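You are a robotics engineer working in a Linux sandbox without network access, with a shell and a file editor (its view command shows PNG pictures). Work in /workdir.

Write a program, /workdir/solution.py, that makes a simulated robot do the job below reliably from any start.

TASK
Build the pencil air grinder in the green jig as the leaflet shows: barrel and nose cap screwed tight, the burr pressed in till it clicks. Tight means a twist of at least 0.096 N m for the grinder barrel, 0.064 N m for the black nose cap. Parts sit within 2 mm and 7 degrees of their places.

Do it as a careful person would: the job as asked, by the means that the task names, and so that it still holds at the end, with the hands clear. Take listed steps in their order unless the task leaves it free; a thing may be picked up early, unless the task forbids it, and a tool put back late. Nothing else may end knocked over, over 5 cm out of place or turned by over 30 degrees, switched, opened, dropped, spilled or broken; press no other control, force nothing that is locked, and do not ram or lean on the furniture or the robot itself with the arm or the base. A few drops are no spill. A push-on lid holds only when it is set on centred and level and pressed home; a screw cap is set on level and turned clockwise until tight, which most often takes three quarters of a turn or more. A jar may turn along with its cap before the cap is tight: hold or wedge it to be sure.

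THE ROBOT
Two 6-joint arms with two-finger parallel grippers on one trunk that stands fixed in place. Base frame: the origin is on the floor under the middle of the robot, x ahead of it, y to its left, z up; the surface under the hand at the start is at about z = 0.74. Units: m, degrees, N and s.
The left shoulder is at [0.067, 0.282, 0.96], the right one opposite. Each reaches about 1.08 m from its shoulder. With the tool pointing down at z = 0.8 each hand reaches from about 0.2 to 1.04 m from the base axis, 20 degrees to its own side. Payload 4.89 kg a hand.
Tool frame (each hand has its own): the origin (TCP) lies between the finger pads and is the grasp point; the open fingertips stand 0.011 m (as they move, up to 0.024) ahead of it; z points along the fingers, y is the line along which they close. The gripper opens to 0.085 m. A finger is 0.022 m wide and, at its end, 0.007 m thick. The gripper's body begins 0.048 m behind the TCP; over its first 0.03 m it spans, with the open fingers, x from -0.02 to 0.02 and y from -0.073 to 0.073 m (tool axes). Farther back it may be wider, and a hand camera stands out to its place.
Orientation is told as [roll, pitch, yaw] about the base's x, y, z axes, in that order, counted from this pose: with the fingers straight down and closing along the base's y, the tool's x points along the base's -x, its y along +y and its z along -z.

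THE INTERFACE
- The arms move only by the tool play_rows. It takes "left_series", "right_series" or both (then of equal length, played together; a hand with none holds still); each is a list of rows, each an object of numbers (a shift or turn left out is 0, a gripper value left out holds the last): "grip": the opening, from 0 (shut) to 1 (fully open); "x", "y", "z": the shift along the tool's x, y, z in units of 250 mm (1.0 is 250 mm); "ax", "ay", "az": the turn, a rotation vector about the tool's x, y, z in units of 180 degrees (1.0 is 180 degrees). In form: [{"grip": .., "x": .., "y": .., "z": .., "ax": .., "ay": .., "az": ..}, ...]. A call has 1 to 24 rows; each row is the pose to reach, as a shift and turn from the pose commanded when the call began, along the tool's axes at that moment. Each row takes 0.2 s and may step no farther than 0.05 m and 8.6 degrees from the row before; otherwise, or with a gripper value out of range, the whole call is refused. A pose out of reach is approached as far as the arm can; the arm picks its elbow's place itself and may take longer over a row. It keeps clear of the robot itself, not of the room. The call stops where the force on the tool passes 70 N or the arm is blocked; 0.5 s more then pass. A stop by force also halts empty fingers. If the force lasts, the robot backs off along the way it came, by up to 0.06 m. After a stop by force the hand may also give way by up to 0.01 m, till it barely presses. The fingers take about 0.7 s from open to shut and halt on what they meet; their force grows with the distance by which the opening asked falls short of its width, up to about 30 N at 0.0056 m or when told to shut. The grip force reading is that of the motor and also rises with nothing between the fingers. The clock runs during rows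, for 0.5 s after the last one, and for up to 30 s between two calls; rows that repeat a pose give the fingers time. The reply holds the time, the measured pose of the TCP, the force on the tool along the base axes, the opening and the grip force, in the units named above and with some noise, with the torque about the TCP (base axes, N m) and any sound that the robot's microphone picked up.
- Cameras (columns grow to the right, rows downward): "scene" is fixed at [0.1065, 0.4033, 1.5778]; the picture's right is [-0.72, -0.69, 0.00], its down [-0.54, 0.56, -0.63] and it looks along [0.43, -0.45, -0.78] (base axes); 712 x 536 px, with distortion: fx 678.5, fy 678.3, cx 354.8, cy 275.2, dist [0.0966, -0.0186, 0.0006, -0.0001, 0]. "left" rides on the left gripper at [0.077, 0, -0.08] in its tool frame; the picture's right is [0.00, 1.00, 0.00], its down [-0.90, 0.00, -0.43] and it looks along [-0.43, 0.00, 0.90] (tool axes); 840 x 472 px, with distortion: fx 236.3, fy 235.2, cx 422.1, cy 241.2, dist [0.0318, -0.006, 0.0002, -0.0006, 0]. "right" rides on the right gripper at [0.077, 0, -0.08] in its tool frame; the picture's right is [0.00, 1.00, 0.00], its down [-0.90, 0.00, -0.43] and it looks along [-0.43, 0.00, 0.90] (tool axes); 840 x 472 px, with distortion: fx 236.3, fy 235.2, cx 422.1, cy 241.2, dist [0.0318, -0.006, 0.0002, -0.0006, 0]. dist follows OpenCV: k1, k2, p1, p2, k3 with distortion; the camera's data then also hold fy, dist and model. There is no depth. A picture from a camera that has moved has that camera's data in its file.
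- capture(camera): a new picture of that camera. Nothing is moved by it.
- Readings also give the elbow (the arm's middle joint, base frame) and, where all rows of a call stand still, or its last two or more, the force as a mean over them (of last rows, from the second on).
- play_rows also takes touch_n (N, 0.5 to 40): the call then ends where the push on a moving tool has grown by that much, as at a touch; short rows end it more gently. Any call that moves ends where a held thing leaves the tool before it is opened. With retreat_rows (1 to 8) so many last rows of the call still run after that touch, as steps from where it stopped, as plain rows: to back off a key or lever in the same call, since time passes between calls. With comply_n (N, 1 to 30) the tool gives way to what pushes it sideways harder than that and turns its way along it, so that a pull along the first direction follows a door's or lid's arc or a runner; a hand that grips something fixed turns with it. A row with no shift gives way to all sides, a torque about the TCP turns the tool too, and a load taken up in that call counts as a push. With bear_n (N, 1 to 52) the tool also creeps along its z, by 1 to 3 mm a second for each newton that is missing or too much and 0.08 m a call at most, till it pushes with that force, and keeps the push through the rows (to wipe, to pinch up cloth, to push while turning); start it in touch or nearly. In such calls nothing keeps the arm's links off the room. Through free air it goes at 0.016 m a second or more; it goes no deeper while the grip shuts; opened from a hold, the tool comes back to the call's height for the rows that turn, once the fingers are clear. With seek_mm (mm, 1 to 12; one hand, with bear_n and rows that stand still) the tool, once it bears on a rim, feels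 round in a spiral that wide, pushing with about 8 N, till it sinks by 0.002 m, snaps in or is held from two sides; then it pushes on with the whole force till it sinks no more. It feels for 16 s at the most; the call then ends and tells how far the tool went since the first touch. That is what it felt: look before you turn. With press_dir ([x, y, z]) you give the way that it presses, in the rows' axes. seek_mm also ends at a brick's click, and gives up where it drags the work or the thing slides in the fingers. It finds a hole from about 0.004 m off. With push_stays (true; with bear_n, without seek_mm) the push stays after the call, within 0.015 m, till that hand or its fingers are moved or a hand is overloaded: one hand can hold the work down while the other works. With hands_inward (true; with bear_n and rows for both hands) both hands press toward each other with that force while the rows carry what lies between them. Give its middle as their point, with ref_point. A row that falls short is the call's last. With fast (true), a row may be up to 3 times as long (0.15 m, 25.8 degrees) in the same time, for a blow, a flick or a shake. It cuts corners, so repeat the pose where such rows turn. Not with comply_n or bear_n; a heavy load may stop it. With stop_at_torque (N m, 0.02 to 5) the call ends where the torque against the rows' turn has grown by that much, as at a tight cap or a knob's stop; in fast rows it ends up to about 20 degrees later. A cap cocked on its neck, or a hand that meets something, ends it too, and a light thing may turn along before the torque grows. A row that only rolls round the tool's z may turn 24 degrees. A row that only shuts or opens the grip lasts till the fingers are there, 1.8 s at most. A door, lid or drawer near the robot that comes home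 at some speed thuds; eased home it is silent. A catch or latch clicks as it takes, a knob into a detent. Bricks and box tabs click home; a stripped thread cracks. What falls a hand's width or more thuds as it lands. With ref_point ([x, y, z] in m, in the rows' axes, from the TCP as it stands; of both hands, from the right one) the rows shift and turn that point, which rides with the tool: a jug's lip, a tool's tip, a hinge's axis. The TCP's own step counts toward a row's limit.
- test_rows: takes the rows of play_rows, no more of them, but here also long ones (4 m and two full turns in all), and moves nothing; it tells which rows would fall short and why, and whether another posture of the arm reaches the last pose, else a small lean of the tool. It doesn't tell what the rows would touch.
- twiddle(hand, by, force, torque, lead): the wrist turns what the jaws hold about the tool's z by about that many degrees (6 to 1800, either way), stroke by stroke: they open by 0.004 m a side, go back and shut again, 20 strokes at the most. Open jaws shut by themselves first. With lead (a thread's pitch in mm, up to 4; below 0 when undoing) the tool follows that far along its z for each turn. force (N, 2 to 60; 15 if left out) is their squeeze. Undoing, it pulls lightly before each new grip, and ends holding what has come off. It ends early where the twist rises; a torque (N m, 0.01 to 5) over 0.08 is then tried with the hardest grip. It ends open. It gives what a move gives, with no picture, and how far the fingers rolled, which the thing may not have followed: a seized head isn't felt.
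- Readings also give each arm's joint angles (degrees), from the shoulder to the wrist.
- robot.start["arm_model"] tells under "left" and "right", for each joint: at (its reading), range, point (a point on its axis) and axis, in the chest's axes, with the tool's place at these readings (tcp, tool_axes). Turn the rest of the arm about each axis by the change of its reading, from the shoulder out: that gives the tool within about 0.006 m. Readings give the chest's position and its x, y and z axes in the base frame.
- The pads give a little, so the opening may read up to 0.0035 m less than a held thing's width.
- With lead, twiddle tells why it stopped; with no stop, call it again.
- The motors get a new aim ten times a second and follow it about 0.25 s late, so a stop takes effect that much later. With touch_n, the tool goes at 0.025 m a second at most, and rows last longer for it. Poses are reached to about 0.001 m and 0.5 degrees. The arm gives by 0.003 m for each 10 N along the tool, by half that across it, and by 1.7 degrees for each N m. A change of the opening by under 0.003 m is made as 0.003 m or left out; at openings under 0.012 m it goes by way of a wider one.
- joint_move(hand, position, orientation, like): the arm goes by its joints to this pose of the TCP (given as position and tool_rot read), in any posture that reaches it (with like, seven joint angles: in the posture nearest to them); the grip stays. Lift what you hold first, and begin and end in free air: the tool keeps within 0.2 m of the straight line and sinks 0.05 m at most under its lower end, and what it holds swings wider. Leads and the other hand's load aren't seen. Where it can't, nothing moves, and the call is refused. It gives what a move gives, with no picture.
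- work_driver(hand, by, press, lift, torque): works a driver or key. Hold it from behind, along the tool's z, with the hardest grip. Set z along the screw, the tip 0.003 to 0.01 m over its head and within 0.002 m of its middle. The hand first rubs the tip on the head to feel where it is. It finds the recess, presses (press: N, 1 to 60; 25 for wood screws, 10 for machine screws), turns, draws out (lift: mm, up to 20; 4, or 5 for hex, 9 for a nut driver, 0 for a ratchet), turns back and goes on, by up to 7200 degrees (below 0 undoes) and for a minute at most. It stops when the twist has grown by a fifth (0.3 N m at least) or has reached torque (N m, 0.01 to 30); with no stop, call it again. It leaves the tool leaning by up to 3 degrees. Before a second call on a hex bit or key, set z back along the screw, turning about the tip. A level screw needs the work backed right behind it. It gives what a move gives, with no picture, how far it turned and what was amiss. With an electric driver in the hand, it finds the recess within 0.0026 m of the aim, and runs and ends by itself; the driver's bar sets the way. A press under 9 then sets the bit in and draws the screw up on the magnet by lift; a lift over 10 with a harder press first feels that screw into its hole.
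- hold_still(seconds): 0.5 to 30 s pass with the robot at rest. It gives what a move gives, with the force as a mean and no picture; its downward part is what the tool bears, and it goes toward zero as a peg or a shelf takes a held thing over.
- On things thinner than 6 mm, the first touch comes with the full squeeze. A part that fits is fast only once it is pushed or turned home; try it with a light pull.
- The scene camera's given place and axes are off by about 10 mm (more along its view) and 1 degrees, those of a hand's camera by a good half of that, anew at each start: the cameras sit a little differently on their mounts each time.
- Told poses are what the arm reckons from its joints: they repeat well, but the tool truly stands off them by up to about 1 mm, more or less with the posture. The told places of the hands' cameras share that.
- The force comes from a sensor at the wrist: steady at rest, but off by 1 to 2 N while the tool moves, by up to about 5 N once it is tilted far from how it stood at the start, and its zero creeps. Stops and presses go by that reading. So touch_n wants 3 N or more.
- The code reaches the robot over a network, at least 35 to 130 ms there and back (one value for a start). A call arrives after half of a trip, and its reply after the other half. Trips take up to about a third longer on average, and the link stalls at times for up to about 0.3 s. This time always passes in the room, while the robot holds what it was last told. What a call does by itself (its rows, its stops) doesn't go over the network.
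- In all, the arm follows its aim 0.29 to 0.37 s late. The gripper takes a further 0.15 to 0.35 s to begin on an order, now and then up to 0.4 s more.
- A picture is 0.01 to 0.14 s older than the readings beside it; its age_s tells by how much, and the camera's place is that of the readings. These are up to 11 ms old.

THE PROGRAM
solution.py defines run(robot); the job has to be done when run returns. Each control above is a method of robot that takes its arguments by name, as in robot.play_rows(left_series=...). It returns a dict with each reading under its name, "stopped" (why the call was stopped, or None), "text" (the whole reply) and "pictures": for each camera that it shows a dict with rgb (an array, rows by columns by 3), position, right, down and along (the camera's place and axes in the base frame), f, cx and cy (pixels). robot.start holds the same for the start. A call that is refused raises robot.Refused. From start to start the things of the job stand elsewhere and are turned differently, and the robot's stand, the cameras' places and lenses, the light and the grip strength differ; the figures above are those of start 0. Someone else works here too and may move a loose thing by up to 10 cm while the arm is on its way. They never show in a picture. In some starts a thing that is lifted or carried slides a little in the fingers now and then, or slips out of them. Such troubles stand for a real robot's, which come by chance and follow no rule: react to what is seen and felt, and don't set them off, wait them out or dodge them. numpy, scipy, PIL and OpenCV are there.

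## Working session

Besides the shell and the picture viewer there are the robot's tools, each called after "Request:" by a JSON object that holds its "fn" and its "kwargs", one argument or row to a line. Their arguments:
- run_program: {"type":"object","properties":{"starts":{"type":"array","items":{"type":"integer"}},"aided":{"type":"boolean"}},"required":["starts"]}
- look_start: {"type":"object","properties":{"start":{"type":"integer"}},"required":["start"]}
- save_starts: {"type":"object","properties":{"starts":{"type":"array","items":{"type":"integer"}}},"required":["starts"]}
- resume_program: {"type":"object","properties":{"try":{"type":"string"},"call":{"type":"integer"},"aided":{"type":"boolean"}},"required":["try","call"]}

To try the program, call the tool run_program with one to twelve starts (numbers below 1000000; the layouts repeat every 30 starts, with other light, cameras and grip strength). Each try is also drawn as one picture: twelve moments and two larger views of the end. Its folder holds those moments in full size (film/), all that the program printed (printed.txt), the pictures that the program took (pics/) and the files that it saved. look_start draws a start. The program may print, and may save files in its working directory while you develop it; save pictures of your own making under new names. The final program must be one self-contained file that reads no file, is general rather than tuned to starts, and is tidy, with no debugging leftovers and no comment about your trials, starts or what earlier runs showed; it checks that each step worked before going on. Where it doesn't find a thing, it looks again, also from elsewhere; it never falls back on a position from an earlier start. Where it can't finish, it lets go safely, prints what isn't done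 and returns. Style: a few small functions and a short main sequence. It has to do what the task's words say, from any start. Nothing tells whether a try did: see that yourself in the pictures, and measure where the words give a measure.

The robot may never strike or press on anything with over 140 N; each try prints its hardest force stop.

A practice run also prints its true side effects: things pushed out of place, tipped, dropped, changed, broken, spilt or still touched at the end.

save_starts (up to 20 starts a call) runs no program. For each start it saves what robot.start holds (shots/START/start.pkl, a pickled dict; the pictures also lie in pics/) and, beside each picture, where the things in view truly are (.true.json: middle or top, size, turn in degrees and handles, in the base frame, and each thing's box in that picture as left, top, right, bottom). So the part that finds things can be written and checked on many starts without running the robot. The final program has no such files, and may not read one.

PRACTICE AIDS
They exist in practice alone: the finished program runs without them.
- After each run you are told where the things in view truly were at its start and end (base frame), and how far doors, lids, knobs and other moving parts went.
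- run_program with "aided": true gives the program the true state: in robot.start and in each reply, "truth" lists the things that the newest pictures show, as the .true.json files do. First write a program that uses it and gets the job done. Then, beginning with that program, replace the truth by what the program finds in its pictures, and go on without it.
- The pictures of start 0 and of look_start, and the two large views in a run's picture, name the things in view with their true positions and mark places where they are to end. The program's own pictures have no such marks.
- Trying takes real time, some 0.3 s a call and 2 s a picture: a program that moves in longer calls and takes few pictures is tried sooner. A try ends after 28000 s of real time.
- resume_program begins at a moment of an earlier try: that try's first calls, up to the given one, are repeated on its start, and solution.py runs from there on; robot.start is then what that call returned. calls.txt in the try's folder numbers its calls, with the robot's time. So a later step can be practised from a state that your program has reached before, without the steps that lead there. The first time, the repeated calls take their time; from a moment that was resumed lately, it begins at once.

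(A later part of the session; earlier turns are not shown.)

```bash
cd /workdir && ls && cat sm.sh tr.sh final.sh build.sh && sh sm.sh 023 | cut -c1-220 | head -150
```

```text
__pycache__
build.sh
data
dev
final.sh
pics
runs
shots
sm.sh
solution.py
src
start0
tab.py
tr.sh
for d in runs/$1_start*; do echo "--- $d $(grep -c '^#' $d/trace.txt)"; grep '>>\|Trouble\|Error' $d/trace.txt | awk '/===== /,0' | grep -E '=====|stopped at|SLIDE|DROP|confirm |pre |axis|coaxed|press |twiddle |Trouble:|Error|put down|recognise|CRAMPED|MISSED|HOME' | sed 's/>> //; s/stopped at/@/; s/coaxed/~/; s/press/P/; s/twiddle/T/; s/HOME.*\]/H/; s/recognise.*/R/; s/put down.*/PUT/; s/axis \[.*\]/a/; s/confirm \[.*\]/c/; s/pre \[.*\]/p/' | awk '/=====/{printf " | %s:", substr($2,1,6); next} /^[acp] /{if ($2<'${2:-0.5}') printf " %s%s", $1, $2; next} {gsub(/ +/,""); printf " %s", $0}'; echo; done
# usage: tr.sh run from-pattern count
awk "/$2/,0" runs/$1/trace.txt | grep -v capture | sed 's/ T\[[^]]*\]//; s/stopped in row/STOP/; s/ (\(left\|right\) hand)//; s/\(left_s\|right_\)=/n/; s/, /,/g; s/ press_=\[[^]]*\]//' | cut -c1-${4:-200} | head -${3:-40}
cd /workdir && python - <<'P'
import glob, re
text = ''.join(open(f).read() for f in sorted(glob.glob('src/[a-z]_*.py')))
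text = ''.join(l for l in text.splitlines(True) if not l.lstrip().startswith('dbg'))
text = re.sub(r'\n+(# -{20,})', r'\n\n\n\1', text).rstrip() + '\n'
open('solution.py', 'w').write(text)
P
python -m py_compile solution.py; grep -n dbg solution.py; wc -l solution.py
cd /workdir && cat src/[a-z]_*.py $1 dev/log.py > solution.py && python -m py_compile solution.py
--- runs/023_start122 246
 | inlet: @-0.1 | first: @28.8 | thrott: @33.0 | second: DROPPED R @58.1 ~53.8 @52.9 | red: @58.8 | rotor: DROPPED H-3.0 Trouble:Traceback(mostrecentcalllast): <run_path>.Trouble:therotorisnottobefound
--- runs/023_start124 484
 | inlet: DROPPED R @12.7 ~12.4 ~9.5 @-0.4 | first: DROPPED R CRAMPED57.32 @29.2 | thrott: @32.9 | second: c0.37 c0.38 R @53.0 | red: @58.7 | rotor: DROPPED R @66.8 | brass: @73.2 | bearin: @101.3 | silenc: DROPPED R @10
--- runs/023_start127 532
 | inlet: PUT R PUT R @12.3 ~12.7 ~12.6 ~11.9 ~3.6 @3.5 | first: @57.9 ~41.3 @29.0 | thrott: @33.0 | second: @63.7 @63.8 @58.1 ~52.8 @53.0 | red: DROPPED R @58.5 | rotor: DROPPED R p0.46 @69.2 | brass: @73.1 | bearin: @1
--- runs/023_start131 430
 | inlet: @12.6 ~12.9 ~12.6 ~9.1 @0.3 | first: @57.8 ~49.3 @28.9 | thrott: @32.7 | second: @58.0 ~52.7 @52.9 | red: @58.6 | rotor: DROPPED H-2.6 R p0.45 @67.2 | brass: @72.9 | bearin: @101.2 | silenc: DROPPED R @109.5 | 
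--- runs/023_start135 308
 | inlet: PUT DROPPED R PUT R PUT R @-0.1 | first: DROPPED H-2.6 R p0.19 R p0.18 R p0.17 R p0.19 R p0.16 R p0.14 R p0.18 R p0.17 R p0.15 R Trouble:Traceback(mostrecentcalllast): <run_path>.Trouble:thefirstsealwouldnotgoi
--- runs/023_start137 559
 | inlet: @12.3 ~12.7 ~12.7 ~12.1 ~5.5 @5.4 | first: @57.7 ~49.9 @28.5 | thrott: @32.8 | second: @58.0 ~55.3 @52.9 | red: @58.9 | rotor: DROPPED R p0.42 @72.5 @72.5 @66.7 | brass: DROPPED H0.1 | bearin: DROPPED R @101.4 
--- runs/023_start147 494
 | inlet: PUT R PUT R @12.5 ~12.2 ~8.6 @-0.1 | first: DROPPED R @29.0 | thrott: @58.0 ~53.3 @33.0 | second: @52.8 | red: p0.01 c0.01 c0.01 R DROPPED R PUT R PUT R @58.7 | rotor: DROPPED R @66.9 | brass: @72.9 | bearin: @
--- runs/023_start148 299
 | inlet: @12.5 ~8.3 @0.2 | first: @28.9 | thrott: @32.9 | second: @52.7 | red: @59.1 | rotor: DROPPED R p0.44 MISSED p0.33 MISSED p0.33 MISSED p0.46 MISSED p0.4 MISSED MISSED MISSED MISSED MISSED Trouble:Traceback(mostr
```

```bash
cd /workdir && wc -l src/* && cat src/a_head* src/b_geom* src/c_parts*
```

```text
   15 src/a_head.py
   88 src/b_geom.py
  137 src/c_parts.py
  153 src/d_view.py
  139 src/e_hand.py
   87 src/f_bench.py
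  243 src/g_find.py
  349 src/h_handle.py
 1211 total
"""Builds the pencil air grinder in the green jig, part by part, as the leaflet shows.

Lengths are in mm and angles in degrees; poses are 4 x 4 matrices. A part's frame has its origin in
the middle of its foot and z up its axis. A hand's frame has its origin between the shut fingertips,
z up the fingers and y along the line of closing.
"""
from dataclasses import dataclass
from functools import cached_property
from itertools import product

import cv2
import numpy as np
from scipy import ndimage
from scipy.spatial.transform import Rotation


# ---------------------------------------------------------------- geometry

inv, norm = np.linalg.inv, np.linalg.norm
UP = np.array([0.0, 0.0, 1.0])


def frame(place=(0, 0, 0), turn=(0, 0, 0)):
    pose = np.eye(4)
    pose[:3, :3] = Rotation.from_rotvec(np.array(turn, float), degrees=True).as_matrix()
    pose[:3, 3] = place
    return pose


def shift(x=0.0, y=0.0, z=0.0):
    return frame((x, y, z))


def yawed(angle):
    return frame(turn=(0, 0, angle))


def pitched(angle):
    return frame(turn=(0, angle, 0))


def apply(pose, points):
    return np.asarray(points) @ pose[:3, :3].T + pose[:3, 3]


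def turn_of(pose):
    return Rotation.from_matrix(pose[:3, :3]).as_rotvec(degrees=True)


def yaw_of(pose):
    return np.degrees(np.arctan2(-pose[0, 1], pose[1, 1]))


def tilt_of(pose):
    return np.degrees(np.arccos(np.clip(pose[2, 2], -1, 1)))


def wrapped(angle, period=360):
    return (angle + period / 2) % period - period / 2


def at_height(pose, z):
    return shift(z=z - pose[2, 3]) @ pose


def between(start, goal, step):
    """Poses on the straight way from start to goal, at most `step` and 8 degrees apart."""
    way, turn = goal[:3, 3] - start[:3, 3], turn_of(inv(start) @ goal)
    count = int(max(1, np.ceil(norm(way) / step), np.ceil(norm(turn) / 8)))
    return [frame(way * k) @ start @ frame(turn=turn * k) for k in np.linspace(0, 1, count + 1)[1:]]


def circle(radius, z, x=0.0, y=0.0):
    """Edge samples, each a point and its tangent, round a level circle."""
    angle = np.linspace(0, 2 * np.pi, int(12 + 3 * radius), endpoint=False)
    cos, sin = np.cos(angle), np.sin(angle)
    return np.c_[x + radius * cos, y + radius * sin, z + 0 * cos, -sin, cos, 0 * cos]


def turned(profile):
    """Points on a body of revolution, from a list of radii and heights."""
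    return np.vstack([circle(*ring)[::3, :3] for start, end in zip(profile, profile[1:])
                      for ring in np.linspace(start, end, 2 + int(norm(np.subtract(end, start)) / 7))])


def line(start, end, spacing=2.0):
    way = np.subtract(end, start)
    count = max(2, int(norm(way) / spacing))
    along = np.linspace(0, 1, count + 2)[1:-1, None]
    return np.c_[start + along * way, np.tile(way / norm(way), (count, 1))]


def hexagon(half_width):
    angle = np.radians(np.arange(6) * 60)
    return np.c_[np.cos(angle), np.sin(angle)] * half_width / np.cos(np.pi / 6)


def rectangle(half_x, half_y):
    return np.array([(1, 1), (-1, 1), (-1, -1), (1, -1)]) * (half_x, half_y)


def polygon(corners, z, spacing):
    return np.vstack([line((*a, z), (*b, z), spacing) for a, b in zip(corners, np.roll(corners, -1, 0))])

# ---------------------------------------------------------------- the things of the job

JIG_PLATE, SOCKET_FLOOR, JIG_TOP, BOARD_TOP = 8, 16, 30, 12    # heights over the table
POST_FLOOR, POST_SHOULDER, POST_TOP = 15, 21, 24
LEVELS = {0, JIG_PLATE, BOARD_TOP, POST_SHOULDER, POST_TOP, JIG_TOP}
JIG_SIZE, JIG_BOSS, BOARD_SIZE = (37.3, 54.5), 21, (55, 80)    # half widths
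LABEL = polygon(rectangle(5.25, 26.15) - (28.7, 0), JIG_PLATE + 0.3, 1)
SCREWS = [circle(4, JIG_PLATE + 1, *corner) for corner in rectangle(29, 46)]
POSTS = np.vstack([circle(radius, z, x, y)[:, :3] for x, y in product((-30, 30), (-55, 0, 55))
                   for radius, z in [(2, POST_TOP), (6, POST_SHOULDER), (9.5, POST_SHOULDER)]])


@dataclass(eq=False)
class Part:
    name: str
    colour: str
    sections: list       # cylinders from the foot up: (lower end, upper end, radius)
    bores: tuple         # radius of the hole at the foot and at the top
    hold: float          # height of the fingertips over the foot while it is held
    entry: float         # height of the foot over the socket's floor as it meets the work
    seat: float          # and when it is home
    post: tuple = None   # its board and the place of its foot on that
    stroke: float = 0.0  # the last of its way, which it is screwed or pressed
    twist: float = 0.0   # N m to screw it tight with
    rest: tuple = None   # where it is: x and y of its middle, height of its lowest point, yaw, tilt
    home: bool = False

    @property
    def length(self):
        return self.sections[-1][1]

    @property
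    def handle(self):
        """The section by which it is held."""
        return next(section for section in self.sections if section[1] > self.hold + 2)

    @property
    def can_stand(self):
        return self.sections[0][2] > 3

    @property
    def upright(self):
        return abs(self.rest[4]) < 20

    @cached_property
    def surface(self):
        return np.vstack([circle(radius, z)[:, :3] for low, high, radius in self.sections
                          for z in np.linspace(low, high, 2 + int(high - low) // 3)])

    def resting(self, x, y, level, yaw, tilt):
        pose = shift(x, y) @ yawed(yaw) @ pitched(tilt) @ shift(z=-self.length / 2)
        return shift(z=level - apply(pose, self.surface)[:, 2].min()) @ pose

    @property
    def pose(self):
        return self.resting(*self.rest)

    def outline(self, eye):
        """The edges that show from a place given in the part's frame."""
        chamfer = 0.6
        edges = [circle(bore, z) for bore, z, shows in
                 zip(self.bores, (chamfer, self.length - chamfer), (eye[2] < 0, eye[2] > self.length))
                 if bore and shows]
        sections = np.array(self.sections, float)
        sections[:, :2] = sections[:, :2].clip(chamfer, self.length - chamfer)
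        bearing, distance = np.arctan2(eye[1], eye[0]), np.hypot(*eye[:2])
        for low, high, radius in sections:
            edges += [circle(radius, low), circle(radius, high)]
            if distance > radius and (high - low) * distance > 2 * norm(eye):
                for angle in bearing + np.arccos(radius / distance) * np.array([-1, 1]):
                    x, y = radius * np.cos(angle), radius * np.sin(angle)
                    edges.append(line((x, y, low), (x, y, high), 1.5 * norm(eye) / distance))
        edges = np.vstack(edges)
        return edges[~hidden(edges[:, :3], eye, sections)]


class Burr(Part):
    def outline(self, eye):
        """Its head is a smooth egg, of which only the silhouette shows."""
        low, high, radius = self.sections[-1]
        middle, size = (low + high) / 2 * UP, np.array([radius, radius, (high - low) / 2])
        seen_from = (eye - middle) / size
        depth = 1 / norm(seen_from)
        facing = Rotation.align_vectors([seen_from], [UP])[0]
        ring = circle(6, 0) / 6 * np.sqrt(1 - depth ** 2)
        egg = np.c_[middle + facing.apply(ring[:, :3] + depth * UP) * size, facing.apply(ring[:, 3:]) * size]
        shank = super().outline(eye)
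        return np.vstack([egg, shank[(shank[:, 2] < low) & (shank[:, 2] > 10 * bool(self.post))]])


def hidden(points, eye, sections):
    """Which points a stack of cylinders hides, or all but hides, from the eye."""
    ray = eye - points
    nearest = -(points[:, :2] * ray[:, :2]).sum(1) / ((ray[:, :2] ** 2).sum(1) + 1e-9)
    covered = np.zeros(len(points), bool)
    for low, high, radius in sections:
        enter, leave = np.sort([(z - points[:, 2]) / (ray[:, 2] + 1e-9) for z in (low + 0.01, high - 0.01)], 0)
        way = np.clip(nearest, np.maximum(enter, 0), leave)[:, None] * ray
        covered |= (leave > 0) & (norm((points + way)[:, :2], axis=1) < radius - 0.01 + 0.02 * norm(way, axis=1))
    return covered


def leaflet_parts():
    """The parts in the order of the leaflet."""
    return [
        Part("inlet stem", "grey", [(0, 26, 9), (26, 29.4, 10.5), (29.4, 58, 7.6), (58, 64, 7.2)], (0, 4.5), 42, 14, 0),
        Part("first seal", "green", [(0, 4, 10.5)], (8.1, 8.1), 0.6, 64, 29, ("left", (-30, 55, 21))),
        Part("throttle sleeve", "grey", [(0, 20, 10.8)], (8.1, 8.1), 4, 64, 33, ("left", (30, 0, 21))),
        Part("second seal", "green", [(0, 4, 10.5)], (8.1, 8.1), 0.6, 64, 53, ("left", (-30, -55, 21))),
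        Part("red end plate", "red", [(0, 5, 4), (5, 14, 7.8)], (0, 2.7), 6, 64, 59),
        Part("rotor", "grey", [(0, 6, 2.3), (6, 33.7, 5.2), (33.7, 76, 3.4)], (0, 1.9), 48, 73, 67,
             ("left", (30, -55, 15))),
        Part("brass liner", "brass", [(0, 28, 7.8)], (5.8, 5.8), 8, 143, 73, ("left", (30, 55, 21))),
        Part("bearing", "grey blue", [(0, 8, 7.8)], (3.8, 3.8), 1.2, 143, 101, ("right", (-30, 55, 21))),
        Part("silencer", "grey", [(0, 14, 7.8)], (3.8, 3.8), 2, 143, 109, ("right", (30, 55, 21))),
        Part("barrel", "grey", [(0, 62, 10), (62, 65, 10), (65, 73, 10)], (8.1, 8.1), 48, 143, 57.5,
             ("right", (30, -55, 21)), 4, 0.16),
        Part("nose cap", "grey", [(0, 6, 7.5), (6, 16, 10.1)], (3.8, 3.8), 7.5, 143, 125,
             ("right", (-30, -55, 21)), 2.5, 0.12),
        Burr("burr", "grey brass", [(0, 25.5, 1.5), (25.5, 40, 3)], (0, 0), 25, 143, 133,
             ("right", (-30, 0, 12)), 1.5),
    ]


def jig_outline(eye):
    edges = np.vstack([polygon(rectangle(*JIG_SIZE), JIG_PLATE, 4), LABEL])
    edges = edges[~hidden(edges[:, :3], eye, [(JIG_PLATE, JIG_TOP, JIG_BOSS)])]
    return np.vstack([edges, polygon(hexagon(9), JIG_TOP - 1, 2)])


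def slab(size, top):
    return np.mgrid[-size[0]:size[0], -size[1]:size[1], top:top + 1].reshape(3, -1).T


def board_outline(eye):
    return polygon(rectangle(*BOARD_SIZE), BOARD_TOP, 4)
```

```bash
cd /workdir && cat src/d_view* src/e_hand* src/f_bench*
```

```text
# ---------------------------------------------------------------- pictures

CAMERA = shift(-77, 0, 104.4) @ pitched(154.5) @ yawed(90)    # in the hand's frame, as built
COLOURS = {    # ranges of log(red / green) and log(green / blue)
    "grey": ((-0.26, -0.09), (-0.5, 0.08)),
    "teal": ((-1, -0.26), (-0.2, 0.1)),
    "brown": ((-0.09, 0.3), (-0.3, 3)),
    "blue": ((-1, -0.09), (-3, -0.24)),
    "brass": ((-0.1, 0.5), (0.48, 3)),
    "green": ((-3, -0.2), (0.12, 3)),
    "red": ((0.3, 3), (-1, 0.25)),
}


class View:
    """A hand camera's picture, its colours taken relative to the table's."""

    def __init__(self, picture, hand_pose, mount):
        self.hand_pose, self.mount = hand_pose, mount
        self.focal = np.array([picture["f"], picture.get("fy", picture["f"])])
        self.centre = np.array([picture["cx"], picture["cy"]]) - 0.5
        self.lens = np.array(picture.get("dist", np.zeros(5)), float)
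        rgb = cv2.GaussianBlur(np.asarray(picture["rgb"], np.float32), (0, 0), 0.6) + 4
        some = rgb[::4, ::4].reshape(-1, 3)
        some = some[some[:, 1] > 0.5 * np.median(some[:, 1])]
        redness = np.log(some[:, 0] / some[:, 1])
        brown = some[redness > np.percentile(redness, 75) - 0.08]
        self.rgb = rgb / (np.median(brown / brown[:, 1:2], 0) * np.median(brown[:, 1]))
        red, green, blue = np.moveaxis(self.rgb, 2, 0)
        self.channels = [self.rgb.mean(2), 2.5 * (red - green), 2 * (green - blue)]
        self.hues = np.log(red / green), np.log(green / blue)

    @property
    def pose(self):
        return self.hand_pose @ self.mount

    @property
    def fingers(self):
        """The part of the picture that lies beyond the fingertips."""
        return np.indices(self.rgb.shape[:2])[0] > self.project(apply(self.hand_pose, (-12, 0, 5)))[1]

    def mask(self, colours):
        return np.any([np.all([(low < hue) & (hue < high) for hue, (low, high) in zip(self.hues, COLOURS[name])], 0)
                       for name in colours.split()], 0)

    def eye(self, pose):
        return (inv(pose) @ self.pose)[:3, 3]

    def project(self, points):
        local = apply(inv(self.pose), points)
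        x, y = np.moveaxis(local[..., :2] / np.maximum(local[..., 2:], 1e-3), -1, 0)
        k1, k2, p1, p2, k3 = self.lens
        r2 = np.minimum(x * x + y * y, 5)
        gain = 1 + r2 * (k1 + r2 * (k2 + r2 * k3)) + 2 * np.clip(p1 * y + p2 * x, -0.1, 0.1)
        return np.stack([x * gain + p2 * r2, y * gain + p1 * r2], -1) * self.focal + self.centre

    @staticmethod
    def sample(image, pixels):
        return ndimage.map_coordinates(image, [pixels[..., 1], pixels[..., 0]], order=1, output=float)

    @cached_property
    def edge_maps(self):
        """How clear an edge there is at each pixel, for each of eight directions."""
        across, down = (np.array([cv2.Sobel(c, -1, *way) / 8 for c in self.channels]) for way in ((1, 0), (0, 1)))
        slope = np.array([norm(np.cos(a) * down - np.sin(a) * across, axis=0) for a in np.arange(8) * np.pi / 8])
        slope *= (slope / (slope.max(0) + 1e-6)) ** 4 / (self.channels[0] + 0.2)
        return np.clip((slope - 0.015) / 0.06, 0, 1)

    def trace(self, pose, edges):
        """Where edge samples fall in the picture, and their directions there."""
        pixels = self.project(apply(pose, edges[:, :3]))
        along = self.project(apply(pose, edges[:, :3] + 0.1 * edges[:, 3:])) - pixels
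        return pixels, along / (norm(along, axis=1, keepdims=True) + 1e-12)

    def edge_merit(self, pose, edges, shifts):
        """How well edge samples lie on the picture's edges, for each of many small shifts of their pose."""
        pixels, along = self.trace(pose, edges)
        direction = np.round(np.arctan2(along[:, 1], along[:, 0]) * 8 / np.pi).astype(np.int32) % 8
        moves = self.project(apply(pose, edges[:, :3]) + np.eye(3)[:, None]) - pixels
        columns, rows = np.int32(np.float32(moves.T) @ np.float32(shifts.T) + np.float32(pixels.T[..., None] + 0.5))
        _, height, width = self.edge_maps.shape
        return self.edge_maps.take((direction[:, None] * height + rows) * width + columns, mode="clip").mean(0)

    def find_edges(self, pose, edges, reach):
        """For each edge sample, the best edge within `reach` pixels: its place, normal and weight."""
        pixels, along = self.trace(pose, edges)
        normal = along[:, ::-1] * (-1, 1)
        offsets = np.arange(-reach - 1.5, reach + 1.6, 0.25)
        across = pixels[:, None] + normal[:, None] * offsets[:, None]
        aside = 0.6 * along[:, None]
        profile = np.array([self.sample(c, across + aside) + self.sample(c, across - aside) for c in self.channels])
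        slope = norm(ndimage.gaussian_filter1d(profile, 2, axis=2, order=1, mode="nearest"), axis=0)
        slope *= 4 / (profile[0].mean(1, keepdims=True) + 0.4)
        before, here, after = slope[:, 4:-6], slope[:, 5:-5], slope[:, 6:-4]
        merit = here * (here >= before) * (here > after) * np.exp(-0.7 * (offsets[5:-5] / reach) ** 2)
        best = np.arange(len(edges)), merit.argmax(1)
        fine = (before[best] - after[best]) / (2 * (before[best] - 2 * here[best] + after[best]) - 1e-9)
        found = pixels + normal * (offsets[5:-5][best[1]] + 0.25 * fine.clip(-1, 1))[:, None]
        inside = ((pixels > reach + 3) & (pixels < np.array(self.rgb.shape[1::-1]) - reach - 4)).all(1)
        return found, normal, np.clip((merit[best] - 0.02) / 0.06, 0, 1) * inside


def fit(views, outline, place, spread, reaches=(4, 3, 2, 1.5, 1.5), poses=None):
    """Fits an outline to the views' edges, first looked for at the given poses. place(values, view)
    gives its pose; the values are expected within `spread` of zero. Returns them and the share of
    the outline that was met."""
    spread = np.array(spread, float)
    values = np.zeros(len(spread))
    for reach in reaches:
        matches = []
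        for view, pose in zip(views, poses or [place(values, view) for view in views]):
            edges = outline(view.eye(pose))
            matches.append((view, edges[:, :3], *view.find_edges(pose, edges, reach)))
        strength, poses = np.concatenate([match[4] for match in matches]), None

        def misses(trial):
            return np.concatenate([((view.project(apply(place(trial, view), points)) - found) * normal).sum(1)
                                   for view, points, found, normal, _ in matches])

        miss = misses(values)
        slopes = np.array([misses(values + 1e-3 * step) - miss for step in np.diag(spread)]).T / 1e-3
        for _ in range(8):
            scale = max(0.35, reach / 4, np.median(abs(miss)))
            weighted = slopes.T * strength / (scale ** 2 + miss ** 2) / 4
            change = -np.linalg.solve(weighted @ slopes + np.eye(len(spread)), weighted @ miss + values / spread)
            values, miss = values + change * spread, miss + slopes @ change
    return values, float(np.mean(strength * (abs(miss) < 0.7)))


def refine(views, part, rest):
    """Fits a part near the given way of resting; returns the fitted one and its quality."""
    loose = 8 if rest[4] % 180 else 1e-6
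    values, quality = fit(views, part.outline, lambda v, _: part.resting(*rest + v), [3, 3, 1e-6, loose, loose])
    return rest + values.round(3), quality


def slide_between(before, after, part, held):
    """How far a held part has slid along its axis from one picture to the other."""
    edges = part.outline(before.eye(before.hand_pose @ held))
    points = edges[abs(before.trace(before.hand_pose @ held, edges)[1][:, 0]) > 0.6, :3]

    def look_of_edges(view, slides):
        pixels = view.project(apply(view.hand_pose @ held, points + slides[:, None, None] * UP))
        pixels = pixels[:, :, None] + np.arange(-1.5, 2)[:, None] * (0, 1)
        slopes = [np.gradient(channel, axis=0) / (view.channels[0] + 0.2) for channel in view.channels]
        values = np.hstack([view.sample(np.tanh(12 * slope), pixels).reshape(len(slides), -1) for slope in slopes])
        return values / norm(values, axis=1, keepdims=True)

    slides = -np.arange(0, part.length - part.hold, 0.3)
    likeness = look_of_edges(after, slides) @ look_of_edges(before, slides)[0]
    dbg('likeness', likeness[0], likeness.max(), slides[likeness.argmax()])
    return slides[np.argmax(likeness + 0.15 * (slides == 0))]

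# ---------------------------------------------------------------- the hands

TOOL = shift(z=24) @ pitched(180)    # the robot's tool frame in the hand's frame
WRIST, WRIST_LINK, ARM_OFFSET, ARM_LENGTH = 266, 100, 134, 800
ARM_GIVE = 0.35    # mm for each newton
GRIPPER = np.vstack([turned([(3, 72), (12, 72), (24, 82), (34, 105), (57, 118), (57, 190)]),
                     apply(CAMERA, np.mgrid[-24:25:6, -24:25:6, -30:11:10].reshape(3, -1).T)])
JOINT = turned([(5, -70), (35, -65), (55, -45), (70, 0)])


def fingers(opening):
    gap = opening / 2
    sizes = np.array([(11, 7.5, 0), (11, 9, 18), (12, 16, 23), (16, 33, 45), (23, 73 - gap, 80), (23, 73 - gap, 105)])
    section = np.mgrid[-1:1:7j, 0:1:7j, 1:2].reshape(3, -1).T
    finger = (np.linspace(sizes[:-1], sizes[1:], 5).reshape(-1, 1, 3) * section).reshape(-1, 3) + (0, gap, 0)
    return np.vstack([finger, finger * (1, -1, 1)])


class Trouble(Exception):
    """Something that keeps the job from being finished."""


class Dropped(Trouble):
    """The part has left the fingers."""


class Hand:
    def __init__(self, robot, name):
        self.robot, self.name, self.side = robot, name, 1 if name == "left" else -1
        self.origin, self.mount = np.array([620.0, 0, 740]), CAMERA    # both are measured at the jig
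        self.load = self.held = None    # the part in the fingers and its pose there
        self.read(robot.start)
        self.lose_aim()

    def read(self, reply):
        self.reply = reply
        turn = Rotation.from_euler("xyz", reply[self.name + "_tool_rot"], degrees=True).as_rotvec(degrees=True)
        place = 1000 * np.array(reply[self.name + "_position"]) - self.origin
        self.pose = frame(place, turn) @ shift(z=-TOOL[2, 3])
        self.width = 1000 * reply[self.name + "_grip_width"]
        self.joints = reply[self.name + "_joint angles"]

    def move_origin(self, way):
        self.origin = self.origin + way
        self.pose, self.aim = inv(frame(way)) @ self.pose, inv(frame(way)) @ self.aim

    def lose_aim(self):
        """Rows count from the commanded pose. Where that is not known, the readings must tell it."""
        self.aim, self.readings = self.pose, 1

    def posture(self, pose):
        """For a pose of the hand: the arm's heading, the places of its wrist joints, and whether it reaches."""
        base = 1000 * np.add(self.reply["chest position"], self.robot.start["arm_model"][self.name]["point"][0])
        wrist = apply(pose, WRIST * UP)
        x, y, _ = wrist + self.origin - base
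        heading = np.degrees(np.arctan2(y, x) + self.side * np.arcsin(min(ARM_OFFSET / np.hypot(x, y), 1)))
        across = yawed(heading)[:3, 1]
        outward = np.cross(across, pose[:3, 2])
        unfolded = norm(outward) > 0.18
        outward /= norm(outward) + 1e-9
        joint = wrist - WRIST_LINK * outward
        forearm = joint + self.side * ARM_OFFSET * across
        reaches = 250 < norm(forearm + self.origin - base) < ARM_LENGTH and outward @ pose[:3, 0] > -0.97
        return heading, np.array([wrist, joint, forearm]), reaches and unfolded

    def shape(self, pose, *openings):
        """Points on the fingers, the gripper, the camera and the wrist, the upper ones with room to spare."""
        joints = [JOINT + joint for joint in self.posture(pose)[1]]
        return np.vstack([apply(pose, np.vstack([GRIPPER, *map(fingers, openings)])), *joints])

    def rows(self, poses, opening=None):
        grip = {} if opening is None else {"grip": float(np.clip(opening / 85, 0, 1))}
        steps = [inv(self.aim @ TOOL) @ pose @ TOOL for pose in poses]
        values = [np.r_[step[:3, 3] / 250, turn_of(step) / 180].tolist() for step in steps]
        return {self.name + "_series": [dict(zip(("x", "y", "z", "ax", "ay", "az"), row), **grip) for row in values]}

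    def play(self, poses, opening=None, **options):
        """Goes through the poses; False if the robot stopped on the way."""
        for first in range(0, len(poses), 24):
            chunk = poses[first:first + 24]
            self.read(self.robot.play_rows(**self.rows(chunk, opening), **options))
            self.aim = chunk[-1]
            if self.load and (self.width < 2 or "left the tool" in self.reply["text"]):
                self.lose_aim()
                raise Dropped(f"the {self.load.name} slipped out")
            if self.reply["stopped"] or "out of reach" in self.reply["text"]:
                return False
        return True

    def move(self, *goals, step=40, opening=None):
        """Goes through free air."""
        poses = [self.aim]
        for goal in goals:
            poses += between(poses[-1], goal, step)
        if not self.play(poses[1:] + poses[-1:], opening):
            self.lose_aim()
            raise Trouble(f"the {self.name} arm was held up: {self.reply['stopped'] or 'out of reach'}")
        self.readings = min(self.readings + 1, 10)
        error = inv(self.aim) @ self.pose
        self.aim = self.aim @ frame(error[:3, 3] / self.readings, turn_of(error) / self.readings)

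    def lower(self, z, step=1.0, force=4):
        """Goes straight down to a height; False if it touched something before."""
        if self.play(between(self.aim, at_height(self.aim, z), step), touch_n=force):
            return True
        self.aim = at_height(self.aim, self.pose[2, 3])
        return False

    def lift(self, rise):
        goal = self.pose[2, 3] + rise
        for _ in range(3):
            self.play(between(self.aim, at_height(self.aim, goal), 6))
            if abs(self.pose[2, 3] - goal) < 1.2:
                break
            self.aim, self.readings = at_height(self.aim, self.pose[2, 3]), 1

    def bear(self, poses, force):
        """Goes through the poses while pressing down."""
        self.play(poses, bear_n=force, press_dir=(-self.aim @ TOOL)[2, :3].tolist())
        self.aim, self.readings = at_height(self.aim, self.pose[2, 3] - ARM_GIVE * force), 1

    def twiddle(self, angle, torque):
        """Screws what is between the fingers down or up; returns how far they rolled."""
        self.read(self.robot.twiddle(hand=self.name, by=angle, force=20, torque=torque, lead=0.9 * np.sign(angle)))
        self.lose_aim()
        return self.reply["fingers rolled"]

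    def grip(self, opening):
        self.load = None
        self.play([self.aim], opening)

    def look(self):
        picture = self.robot.capture(camera=self.name)["pictures"][self.name]
        axes = Rotation.from_matrix(np.array([picture[key] for key in ("right", "down", "along")]).T)
        pose = frame(turn=axes.as_rotvec(degrees=True)) @ inv(CAMERA)
        pose[:3, 3] = self.pose[:3, 3]
        return View(picture, pose, self.mount)


# ---------------------------------------------------------------- the bench

CELL, CORNER = 2, np.array([-450, -600])
GRID = np.moveaxis(np.mgrid[CORNER[0]:-CORNER[0]:CELL, CORNER[1]:-CORNER[1]:CELL, 0:1][..., 0], 0, -1)
YAWS = sorted(range(-150, 151, 15), key=abs)
TALLEST = 95    # no loose thing stands higher than this


def cells(points):
    return tuple(((points[..., :2] - CORNER) / CELL).round().astype(int).clip(0, np.array(GRID.shape[:2]) - 1).T)


def clearance(points, heights):
    return (points[:, 2] - heights[cells(points)]).min()


class Bench:
    """The table and what is on it, counted from the foot of the jig, and the hand that is at work."""

    def __init__(self, robot):
        self.hands = [Hand(robot, "right"), Hand(robot, "left")]
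        self.hand, self.parts = self.hands[0], leaflet_parts()
        self.jig, self.boards = frame(), []
        self.axis = np.zeros(2)    # where the top of the work stands
        self.backdrop = np.full(GRID.shape[:2], 270.0)    # the leaflet may be anywhere until it is seen

    def heights(self, without=()):
        """A map of how high things stand."""
        points = [apply(self.jig, np.vstack([slab(JIG_SIZE, JIG_PLATE), slab((JIG_BOSS, 18), JIG_TOP)]))]
        points += [apply(board, np.vstack([slab(BOARD_SIZE, BOARD_TOP), POSTS])) for board in self.boards]
        points += [apply(part.pose, part.surface) for part in self.parts
                   if part.rest is not None and part not in without]
        points, heights = np.vstack(points), self.backdrop.copy()
        np.maximum.at(heights, cells(points), points[:, 2])
        return ndimage.maximum_filter(heights, 3)

    def park(self, hand):
        parking = shift(z=300) @ frame((450, 400 * hand.side, 0) - hand.origin * (1, 1, 0))
        self.travel(parking, 40, hand)

    def use(self, hand):
        if hand is not self.hand:
            self.park(self.hand)
            self.hand = hand
        return hand

    def hand_for(self, place):
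        """Keeps the hand at work unless the place lies well over on the other one's side."""
        if self.hand.side * (place[1] + self.hand.origin[1]) < -90:
            self.use(next(hand for hand in self.hands if hand is not self.hand))
        return self.hand

    def route(self, hand, goal):
        """The way up and over everything to the goal, or to as near above it as is safe."""
        ends = hand.aim, goal
        headings = np.array([hand.posture(pose)[0] for pose in ends])
        yaw = np.mean(headings + wrapped([yaw_of(pose) for pose in ends] - headings))
        stops = [at_height(pose, 0) for pose in (hand.aim, frame(sum(ends)[:3, 3] / 2) @ yawed(yaw), goal)]
        heights = np.maximum(ndimage.maximum_filter(self.heights([hand.load]), 30 // CELL), TALLEST)
        load = apply(hand.held, hand.load.surface) if hand.load else np.zeros((1, 3))
        poses = [stops[0]] + between(*stops[:2], 20) + between(*stops[1:], 20)
        shapes = [np.vstack([hand.shape(pose, 40), apply(pose, load)]) for pose in poses]
        needs = ndimage.maximum_filter([12 - clearance(shape, heights) for shape in shapes], 5)
        needs[[0, -1]] = np.maximum(needs[[0, -1]], [pose[2, 3] for pose in ends])
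        needs = np.maximum(needs, np.linspace(needs[0], needs[-1], len(needs)))
        return [at_height(pose, z) for pose, z in zip(poses, needs)]

    def travel(self, goal, opening=None, hand=None):
        hand = hand or self.hand
        hand.move(*self.route(hand, goal), opening=opening)

    def can_reach(self, goal):
        return all(self.hand.posture(pose)[2] for pose in [goal] + self.route(self.hand, goal)[2:])

    def view_pose(self, place, height=0):
        """A pose in reach from which the camera looks straight down on a place."""
        poses = (shift(*place[:2], height) @ yawed(yaw) @ shift(*-self.hand.mount[:2, 3]) for yaw in YAWS)
        return next(filter(self.can_reach, poses), None)

    def look_down(self, place, height=0, opening=None):
        pose = self.view_pose(place, height)
        if pose is None:
            raise Trouble("a place to look at is out of reach")
        self.travel(pose, opening)
        return self.hand.look()
```

```bash
cd /workdir && cat src/g_find*
```

```text
# ---------------------------------------------------------------- finding things

RING_TILTS, TILTS = (0, 25, 52, 70, 90), (0, 13, 30, 52, 67, 78, 86, 94, 105, 130, 155, 180)


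def ground_plan(view, mask, z=0):
    return view.sample(mask, view.project(GRID + z * UP))


def find_plate(plan, size, bonus=0):
    """The merit and the pose of the rectangle that best fits a patch of a ground plan."""
    x, y = np.mgrid[-60:61, -60:61] * CELL
    best = -np.inf, None
    for yaw in range(-88, 89, 4):
        cos, sin = yawed(yaw)[:2, 0]
        outside = np.maximum(abs(cos * x + sin * y) - size[0], abs(cos * y - sin * x) - size[1])
        face, rim = outside < 0, (outside > 2) & (outside < 14)
        merit = cv2.filter2D(plan, -1, face / face.sum() - rim / rim.sum()) + bonus
        if merit.max() > best[0]:
            best = merit.max(), frame(GRID.reshape(-1, 3)[merit.argmax()]) @ yawed(yaw)
    return best


def spot_jig(view):
    paper = ndimage.uniform_filter(ground_plan(view, view.mask("grey")), 160 // CELL)
    return find_plate(ground_plan(view, view.mask("teal"), JIG_PLATE), JIG_SIZE, -paper)


def find_jig(bench):
    """Finds the jig roughly, and the leaflet that leans behind it."""
    for place in (-20, 0), (40, -120), (-150, 100), (-150, -150):
        merit, jig = spot_jig(bench.look_down(place, opening=85))
        if merit > 0.5:
            break
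    else:
        raise Trouble("the green jig is not to be seen")
    for hand in bench.hands:
        hand.move_origin(jig[:3, 3])
    bench.jig = yawed(yaw_of(jig))
    map_backdrop(bench, bench.look_down((-50, 0)))


def map_backdrop(bench, view):
    """Takes every wide pale thing beyond the jig for a slope as steep as the leaflet."""
    pale = ground_plan(view, ~view.mask("brown")) * (GRID[..., 0] > 50) > 0.5
    sheet = ndimage.grey_opening(ndimage.grey_closing(pale, 7), 50 // CELL)
    sheet = ndimage.binary_dilation(sheet, iterations=12, mask=pale)
    sheet = ndimage.maximum_filter(sheet, 20 // CELL)
    bench.backdrop = np.minimum(1.5 * CELL * np.maximum.accumulate(sheet).cumsum(0), 270)


def calibrate(bench, hand):
    """Measures the camera's mount and moves the hand's origin to the middle of the jig."""
    views = []
    for yaw, x, z in (0, 60, 150), (80, 77, 105), (80, 0, 87), (0, 0, 87), (-80, 0, 87), (-80, 77, 105):
        pose = yawed(yaw) @ shift(x, 0, z)
        if not views:
            bench.travel(pose, 85)
        hand.move(pose)
        views.append(hand.look())

    def place(values, view):
        view.mount = CAMERA @ frame(values[:3], values[3:6])
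        return shift(*values[6:8]) @ bench.jig @ yawed(values[8])

    values, quality = fit(views, jig_outline, place, [8] * 3 + [0.7] * 3 + [10, 10, 4],
                          (7, 6, 4, 3, 2, 1.5, 1.5), [spot_jig(view)[1] for view in views])
    dbg('calib', hand.name, values, quality)
    if quality < 0.6:
        raise Trouble(f"the {hand.name} camera's pictures of the jig do not agree")
    hand.move_origin((*values[6:8], 0))
    hand.mount, bench.jig = CAMERA @ frame(values[:3], values[3:6]), bench.jig @ yawed(values[8])


def feel_jig(bench, hand):
    """Sets the hand's zero of height by touching the top of the jig."""
    heights = bench.heights()
    poses = [shift(z=JIG_TOP + 1) @ yawed(yaw) for yaw in YAWS[:13]]
    pose = max(poses, key=lambda pose: clearance(hand.shape(pose, 30), heights))
    bench.travel(pose, 20)
    hand.move(shift(z=9) @ pose)
    if hand.lower(JIG_TOP - 10, 0.7, 3):
        raise Trouble("the jig is not where it was seen")
    rise = hand.pose[2, 3] - JIG_TOP
    dbg('rise', rise)
    hand.move_origin(rise * UP)
    hand.mount = shift(z=rise) @ hand.mount


def find_boards(bench):
    """Finds both parts boards, and with them the parts that still stand on their posts."""
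    for place in (-90, 0), (-160, 0), (-90, 120 * bench.hand.side), (-200, -80 * bench.hand.side):
        view = bench.look_down(place, 300, 85)
        wood = np.clip(7 * view.hues[1] + np.log(view.channels[0]), 0, 1) * view.mask("brown")    # yellower, lighter
        plan, boards = ground_plan(view, wood, BOARD_TOP), []
        for _ in range(2):
            merit, pose = find_plate(plan, BOARD_SIZE)
            plan[cells(apply(pose, slab(BOARD_SIZE, 0)))] = 0
            (x, y, yaw), quality = fit([view], board_outline, lambda v, _: pose @ shift(*v[:2]) @ yawed(v[2]),
                                       [4, 4, 3])
            dbg('board', merit, quality, (pose @ shift(x, y))[:3, 3] + bench.hand.origin, yaw_of(pose) + yaw)
            if merit > 0.45 and quality > 0.3:
                boards.append(pose @ shift(x, y) @ yawed(yaw))
        if len(boards) == 2:
            break
    else:
        raise Trouble("a parts board is not to be seen")
    bench.boards = sorted(boards, key=lambda board: board[1, 3])
    for part in bench.parts:
        if part.post:
            part.rest = np.r_[apply(bench.boards[part.post[0] == "left"], part.post[1]), 0, 0]


def unexplained(bench, view, part):
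    """The part of a picture that shows neither another part nor the jig's label, screws or blurred rim."""
    known = np.uint8(view.fingers)
    shapes = [apply(other.pose, other.surface) for other in bench.parts if other is not part and other.rest is not None]
    shapes += [apply(bench.jig, edges[:, :3]) for edges in [LABEL, *SCREWS]]
    for pixels in map(view.project, shapes):
        if abs(pixels).max() < 2000:
            cv2.fillConvexPoly(known, cv2.convexHull(pixels.round().astype(np.int32)), 1)
    teal, brown = (ndimage.binary_dilation(view.mask(colour), iterations=2) for colour in ("teal", "brown"))
    return ~ndimage.binary_dilation(known, iterations=3) & ~(teal & brown)


def strays(bench, view, part):
    """Places where something of the part's colour shows that no known thing accounts for, best first."""
    unknown = unexplained(bench, view, part)
    foreign = ground_plan(view, ~view.mask("brown") & (unknown | view.fingers)) * (norm(GRID, axis=2) > 70)
    on_table = (ndimage.gaussian_filter(foreign, 25 / CELL) < 0.4) & (bench.backdrop == 0)
    merit = ndimage.gaussian_filter(ground_plan(view, view.mask(part.colour) & unknown, 10) * on_table, 8 / CELL)
    peaks = (merit == ndimage.maximum_filter(merit, 50 // CELL)) & (merit > 0.06)
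    peaks &= norm(GRID[..., :2] - view.pose[:2, 3], axis=2) < 300
    dbg('strays', np.c_[GRID[peaks][:, :2], merit[peaks]].round(2).tolist())
    return GRID[peaks][np.argsort(-merit[peaks])]


def scan(views, part, rest, reach, spacing, levels, floor):
    """Tries a way of resting at all free places within reach; returns the best one's merit and that way."""
    steps = np.arange(-reach, reach + 0.1, spacing)
    shifts = np.stack(np.meshgrid(steps, steps, np.subtract(levels, rest[2])), -1).reshape(-1, 3)
    pose = part.resting(*rest)
    middles = apply(pose, part.length / 2 * UP) + shifts
    merit = np.mean([view.edge_merit(pose, part.outline(view.eye(pose)), shifts) for view in views], 0)
    merit *= middles[:, 2] > floor[cells(middles)] + 1
    return merit.max(), (*rest[:3] + shifts[merit.argmax()], *rest[3:])


def recognise(bench, views, part, place):
    """Tries all ways in which a part can rest near a place; returns the best one and its quality."""
    heights = bench.heights(bench.parts)
    levels = sorted(LEVELS & set(heights[norm(GRID - place, axis=2) < 10 + part.length / 4].round())) or [0]
    levels += [POST_FLOOR] * (POST_TOP in levels)
    floor, results = ndimage.minimum_filter(heights, 5), []
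    for tilt in RING_TILTS if len(part.sections) == 1 else TILTS:
        yaws = np.linspace(0, 360, int(1 + max(24, 1.5 * part.length) * np.sin(np.radians(tilt))), endpoint=False)
        rough = sorted(scan(views, part, (*place[:2], levels[0], yaw, tilt), 21, 1.5, levels, floor) for yaw in yaws)
        for level in levels:
            _, guess = max(scan(views, part, (*rest[:4], tilt + more), 3, 0.5, [level], floor)
                           for _, rest in rough[-8:] for more in ((0, -3, 3) if tilt % 180 else (0,)))
            rest, quality = refine(views, part, np.array(guess))
            merit, _ = scan(views, part, rest, 0, 1, [level], floor)
            unlikely = np.interp(abs(rest[4] - 90), (8, 9, 79, 83), (0, 0.1, 0.1, 0.3)) if tilt % 180 else 0
            results.append((quality - unlikely + merit / 2, quality, *rest))
    dbg('recognise', np.array(sorted(results)[::-1][:3]).round(2).tolist())
    return np.array(max(results)[2:]), max(results)[1]


def examine(bench, part, place):
    """Looks closely at a place, from above and from the side; True if the part is there."""
    bench.hand_for(place)
    if bench.view_pose(place) is None:
        return False
    top_view = bench.look_down(place, opening=50)
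    near = [spot for spot in strays(bench, top_view, part) if norm(spot - place) < 50]
    if not near:
        return False
    rest, quality = recognise(bench, [top_view, bench.look_down(near[0] - (90, 0, 0))], part, near[0])
    dbg_truth(bench.hand, part, part.resting(*rest))
    if quality > 0.45:
        part.rest, part.post = rest, None
    return quality > 0.45


def search(bench, part, last_seen=(0, 0)):
    """Looks for a part all over the table, beginning where it was last seen."""
    stations = [(x, y) for x in (-230, -100, 30) for y in (-260, -80, 80, 260)]
    stations.sort(key=lambda station: norm(np.subtract(station, last_seen)))
    part.rest, examined = None, []
    for station in [np.subtract(last_seen, (30, 0))] + stations:
        bench.hand_for(station)
        if bench.view_pose(station, 170) is None:
            continue
        view = bench.look_down(station, 170, 85)
        for place in strays(bench, view, part)[:4]:
            if sum(norm(place - other) < 20 for other in examined) < 2:
                examined.append(place)
                if examine(bench, part, place):
                    return
    raise Trouble(f"the {part.name} is not to be found")


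def confirm(bench, part):
    """Looks down on a part; returns the view if it still rests where it was."""
    bench.hand_for(part.rest)
    view = bench.look_down(part.rest, opening=2 * part.handle[2] + 14)
    fits = [refine([view], part, part.rest + (x, y, 0, 0, 0)) for x, y in product((0, -2, 2), repeat=2)]
    rest, quality = max(fits, key=lambda result: result[1])
    dbg('confirm', rest - part.rest, quality)
    if quality < (0.48 if part.post else 0.4):
        return None
    part.rest[:2] = rest[:2]
    return view


def locate(bench, part):
    """Makes sure of where a part is, since it or its board may have been moved; returns a view of it."""
    for _ in range(3):
        view = confirm(bench, part)
        if not view and part.post:
            find_boards(bench)
            view = confirm(bench, part)
        if view:
            return view
        search(bench, part, part.rest[:2])
    raise Trouble(f"the {part.name} cannot be made out")


def survey(bench):
    for hand in bench.hands:
        bench.park(hand)
    find_jig(bench)
    for hand in bench.hands:
        calibrate(bench, bench.use(hand))
    map_backdrop(bench, bench.look_down((-30, 0), 250))
    find_boards(bench)
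    for part in bench.parts:
        if not part.post:
            search(bench, part)
    for hand in sorted(bench.hands, key=lambda hand: hand is not bench.hand):
        feel_jig(bench, bench.use(hand))
```

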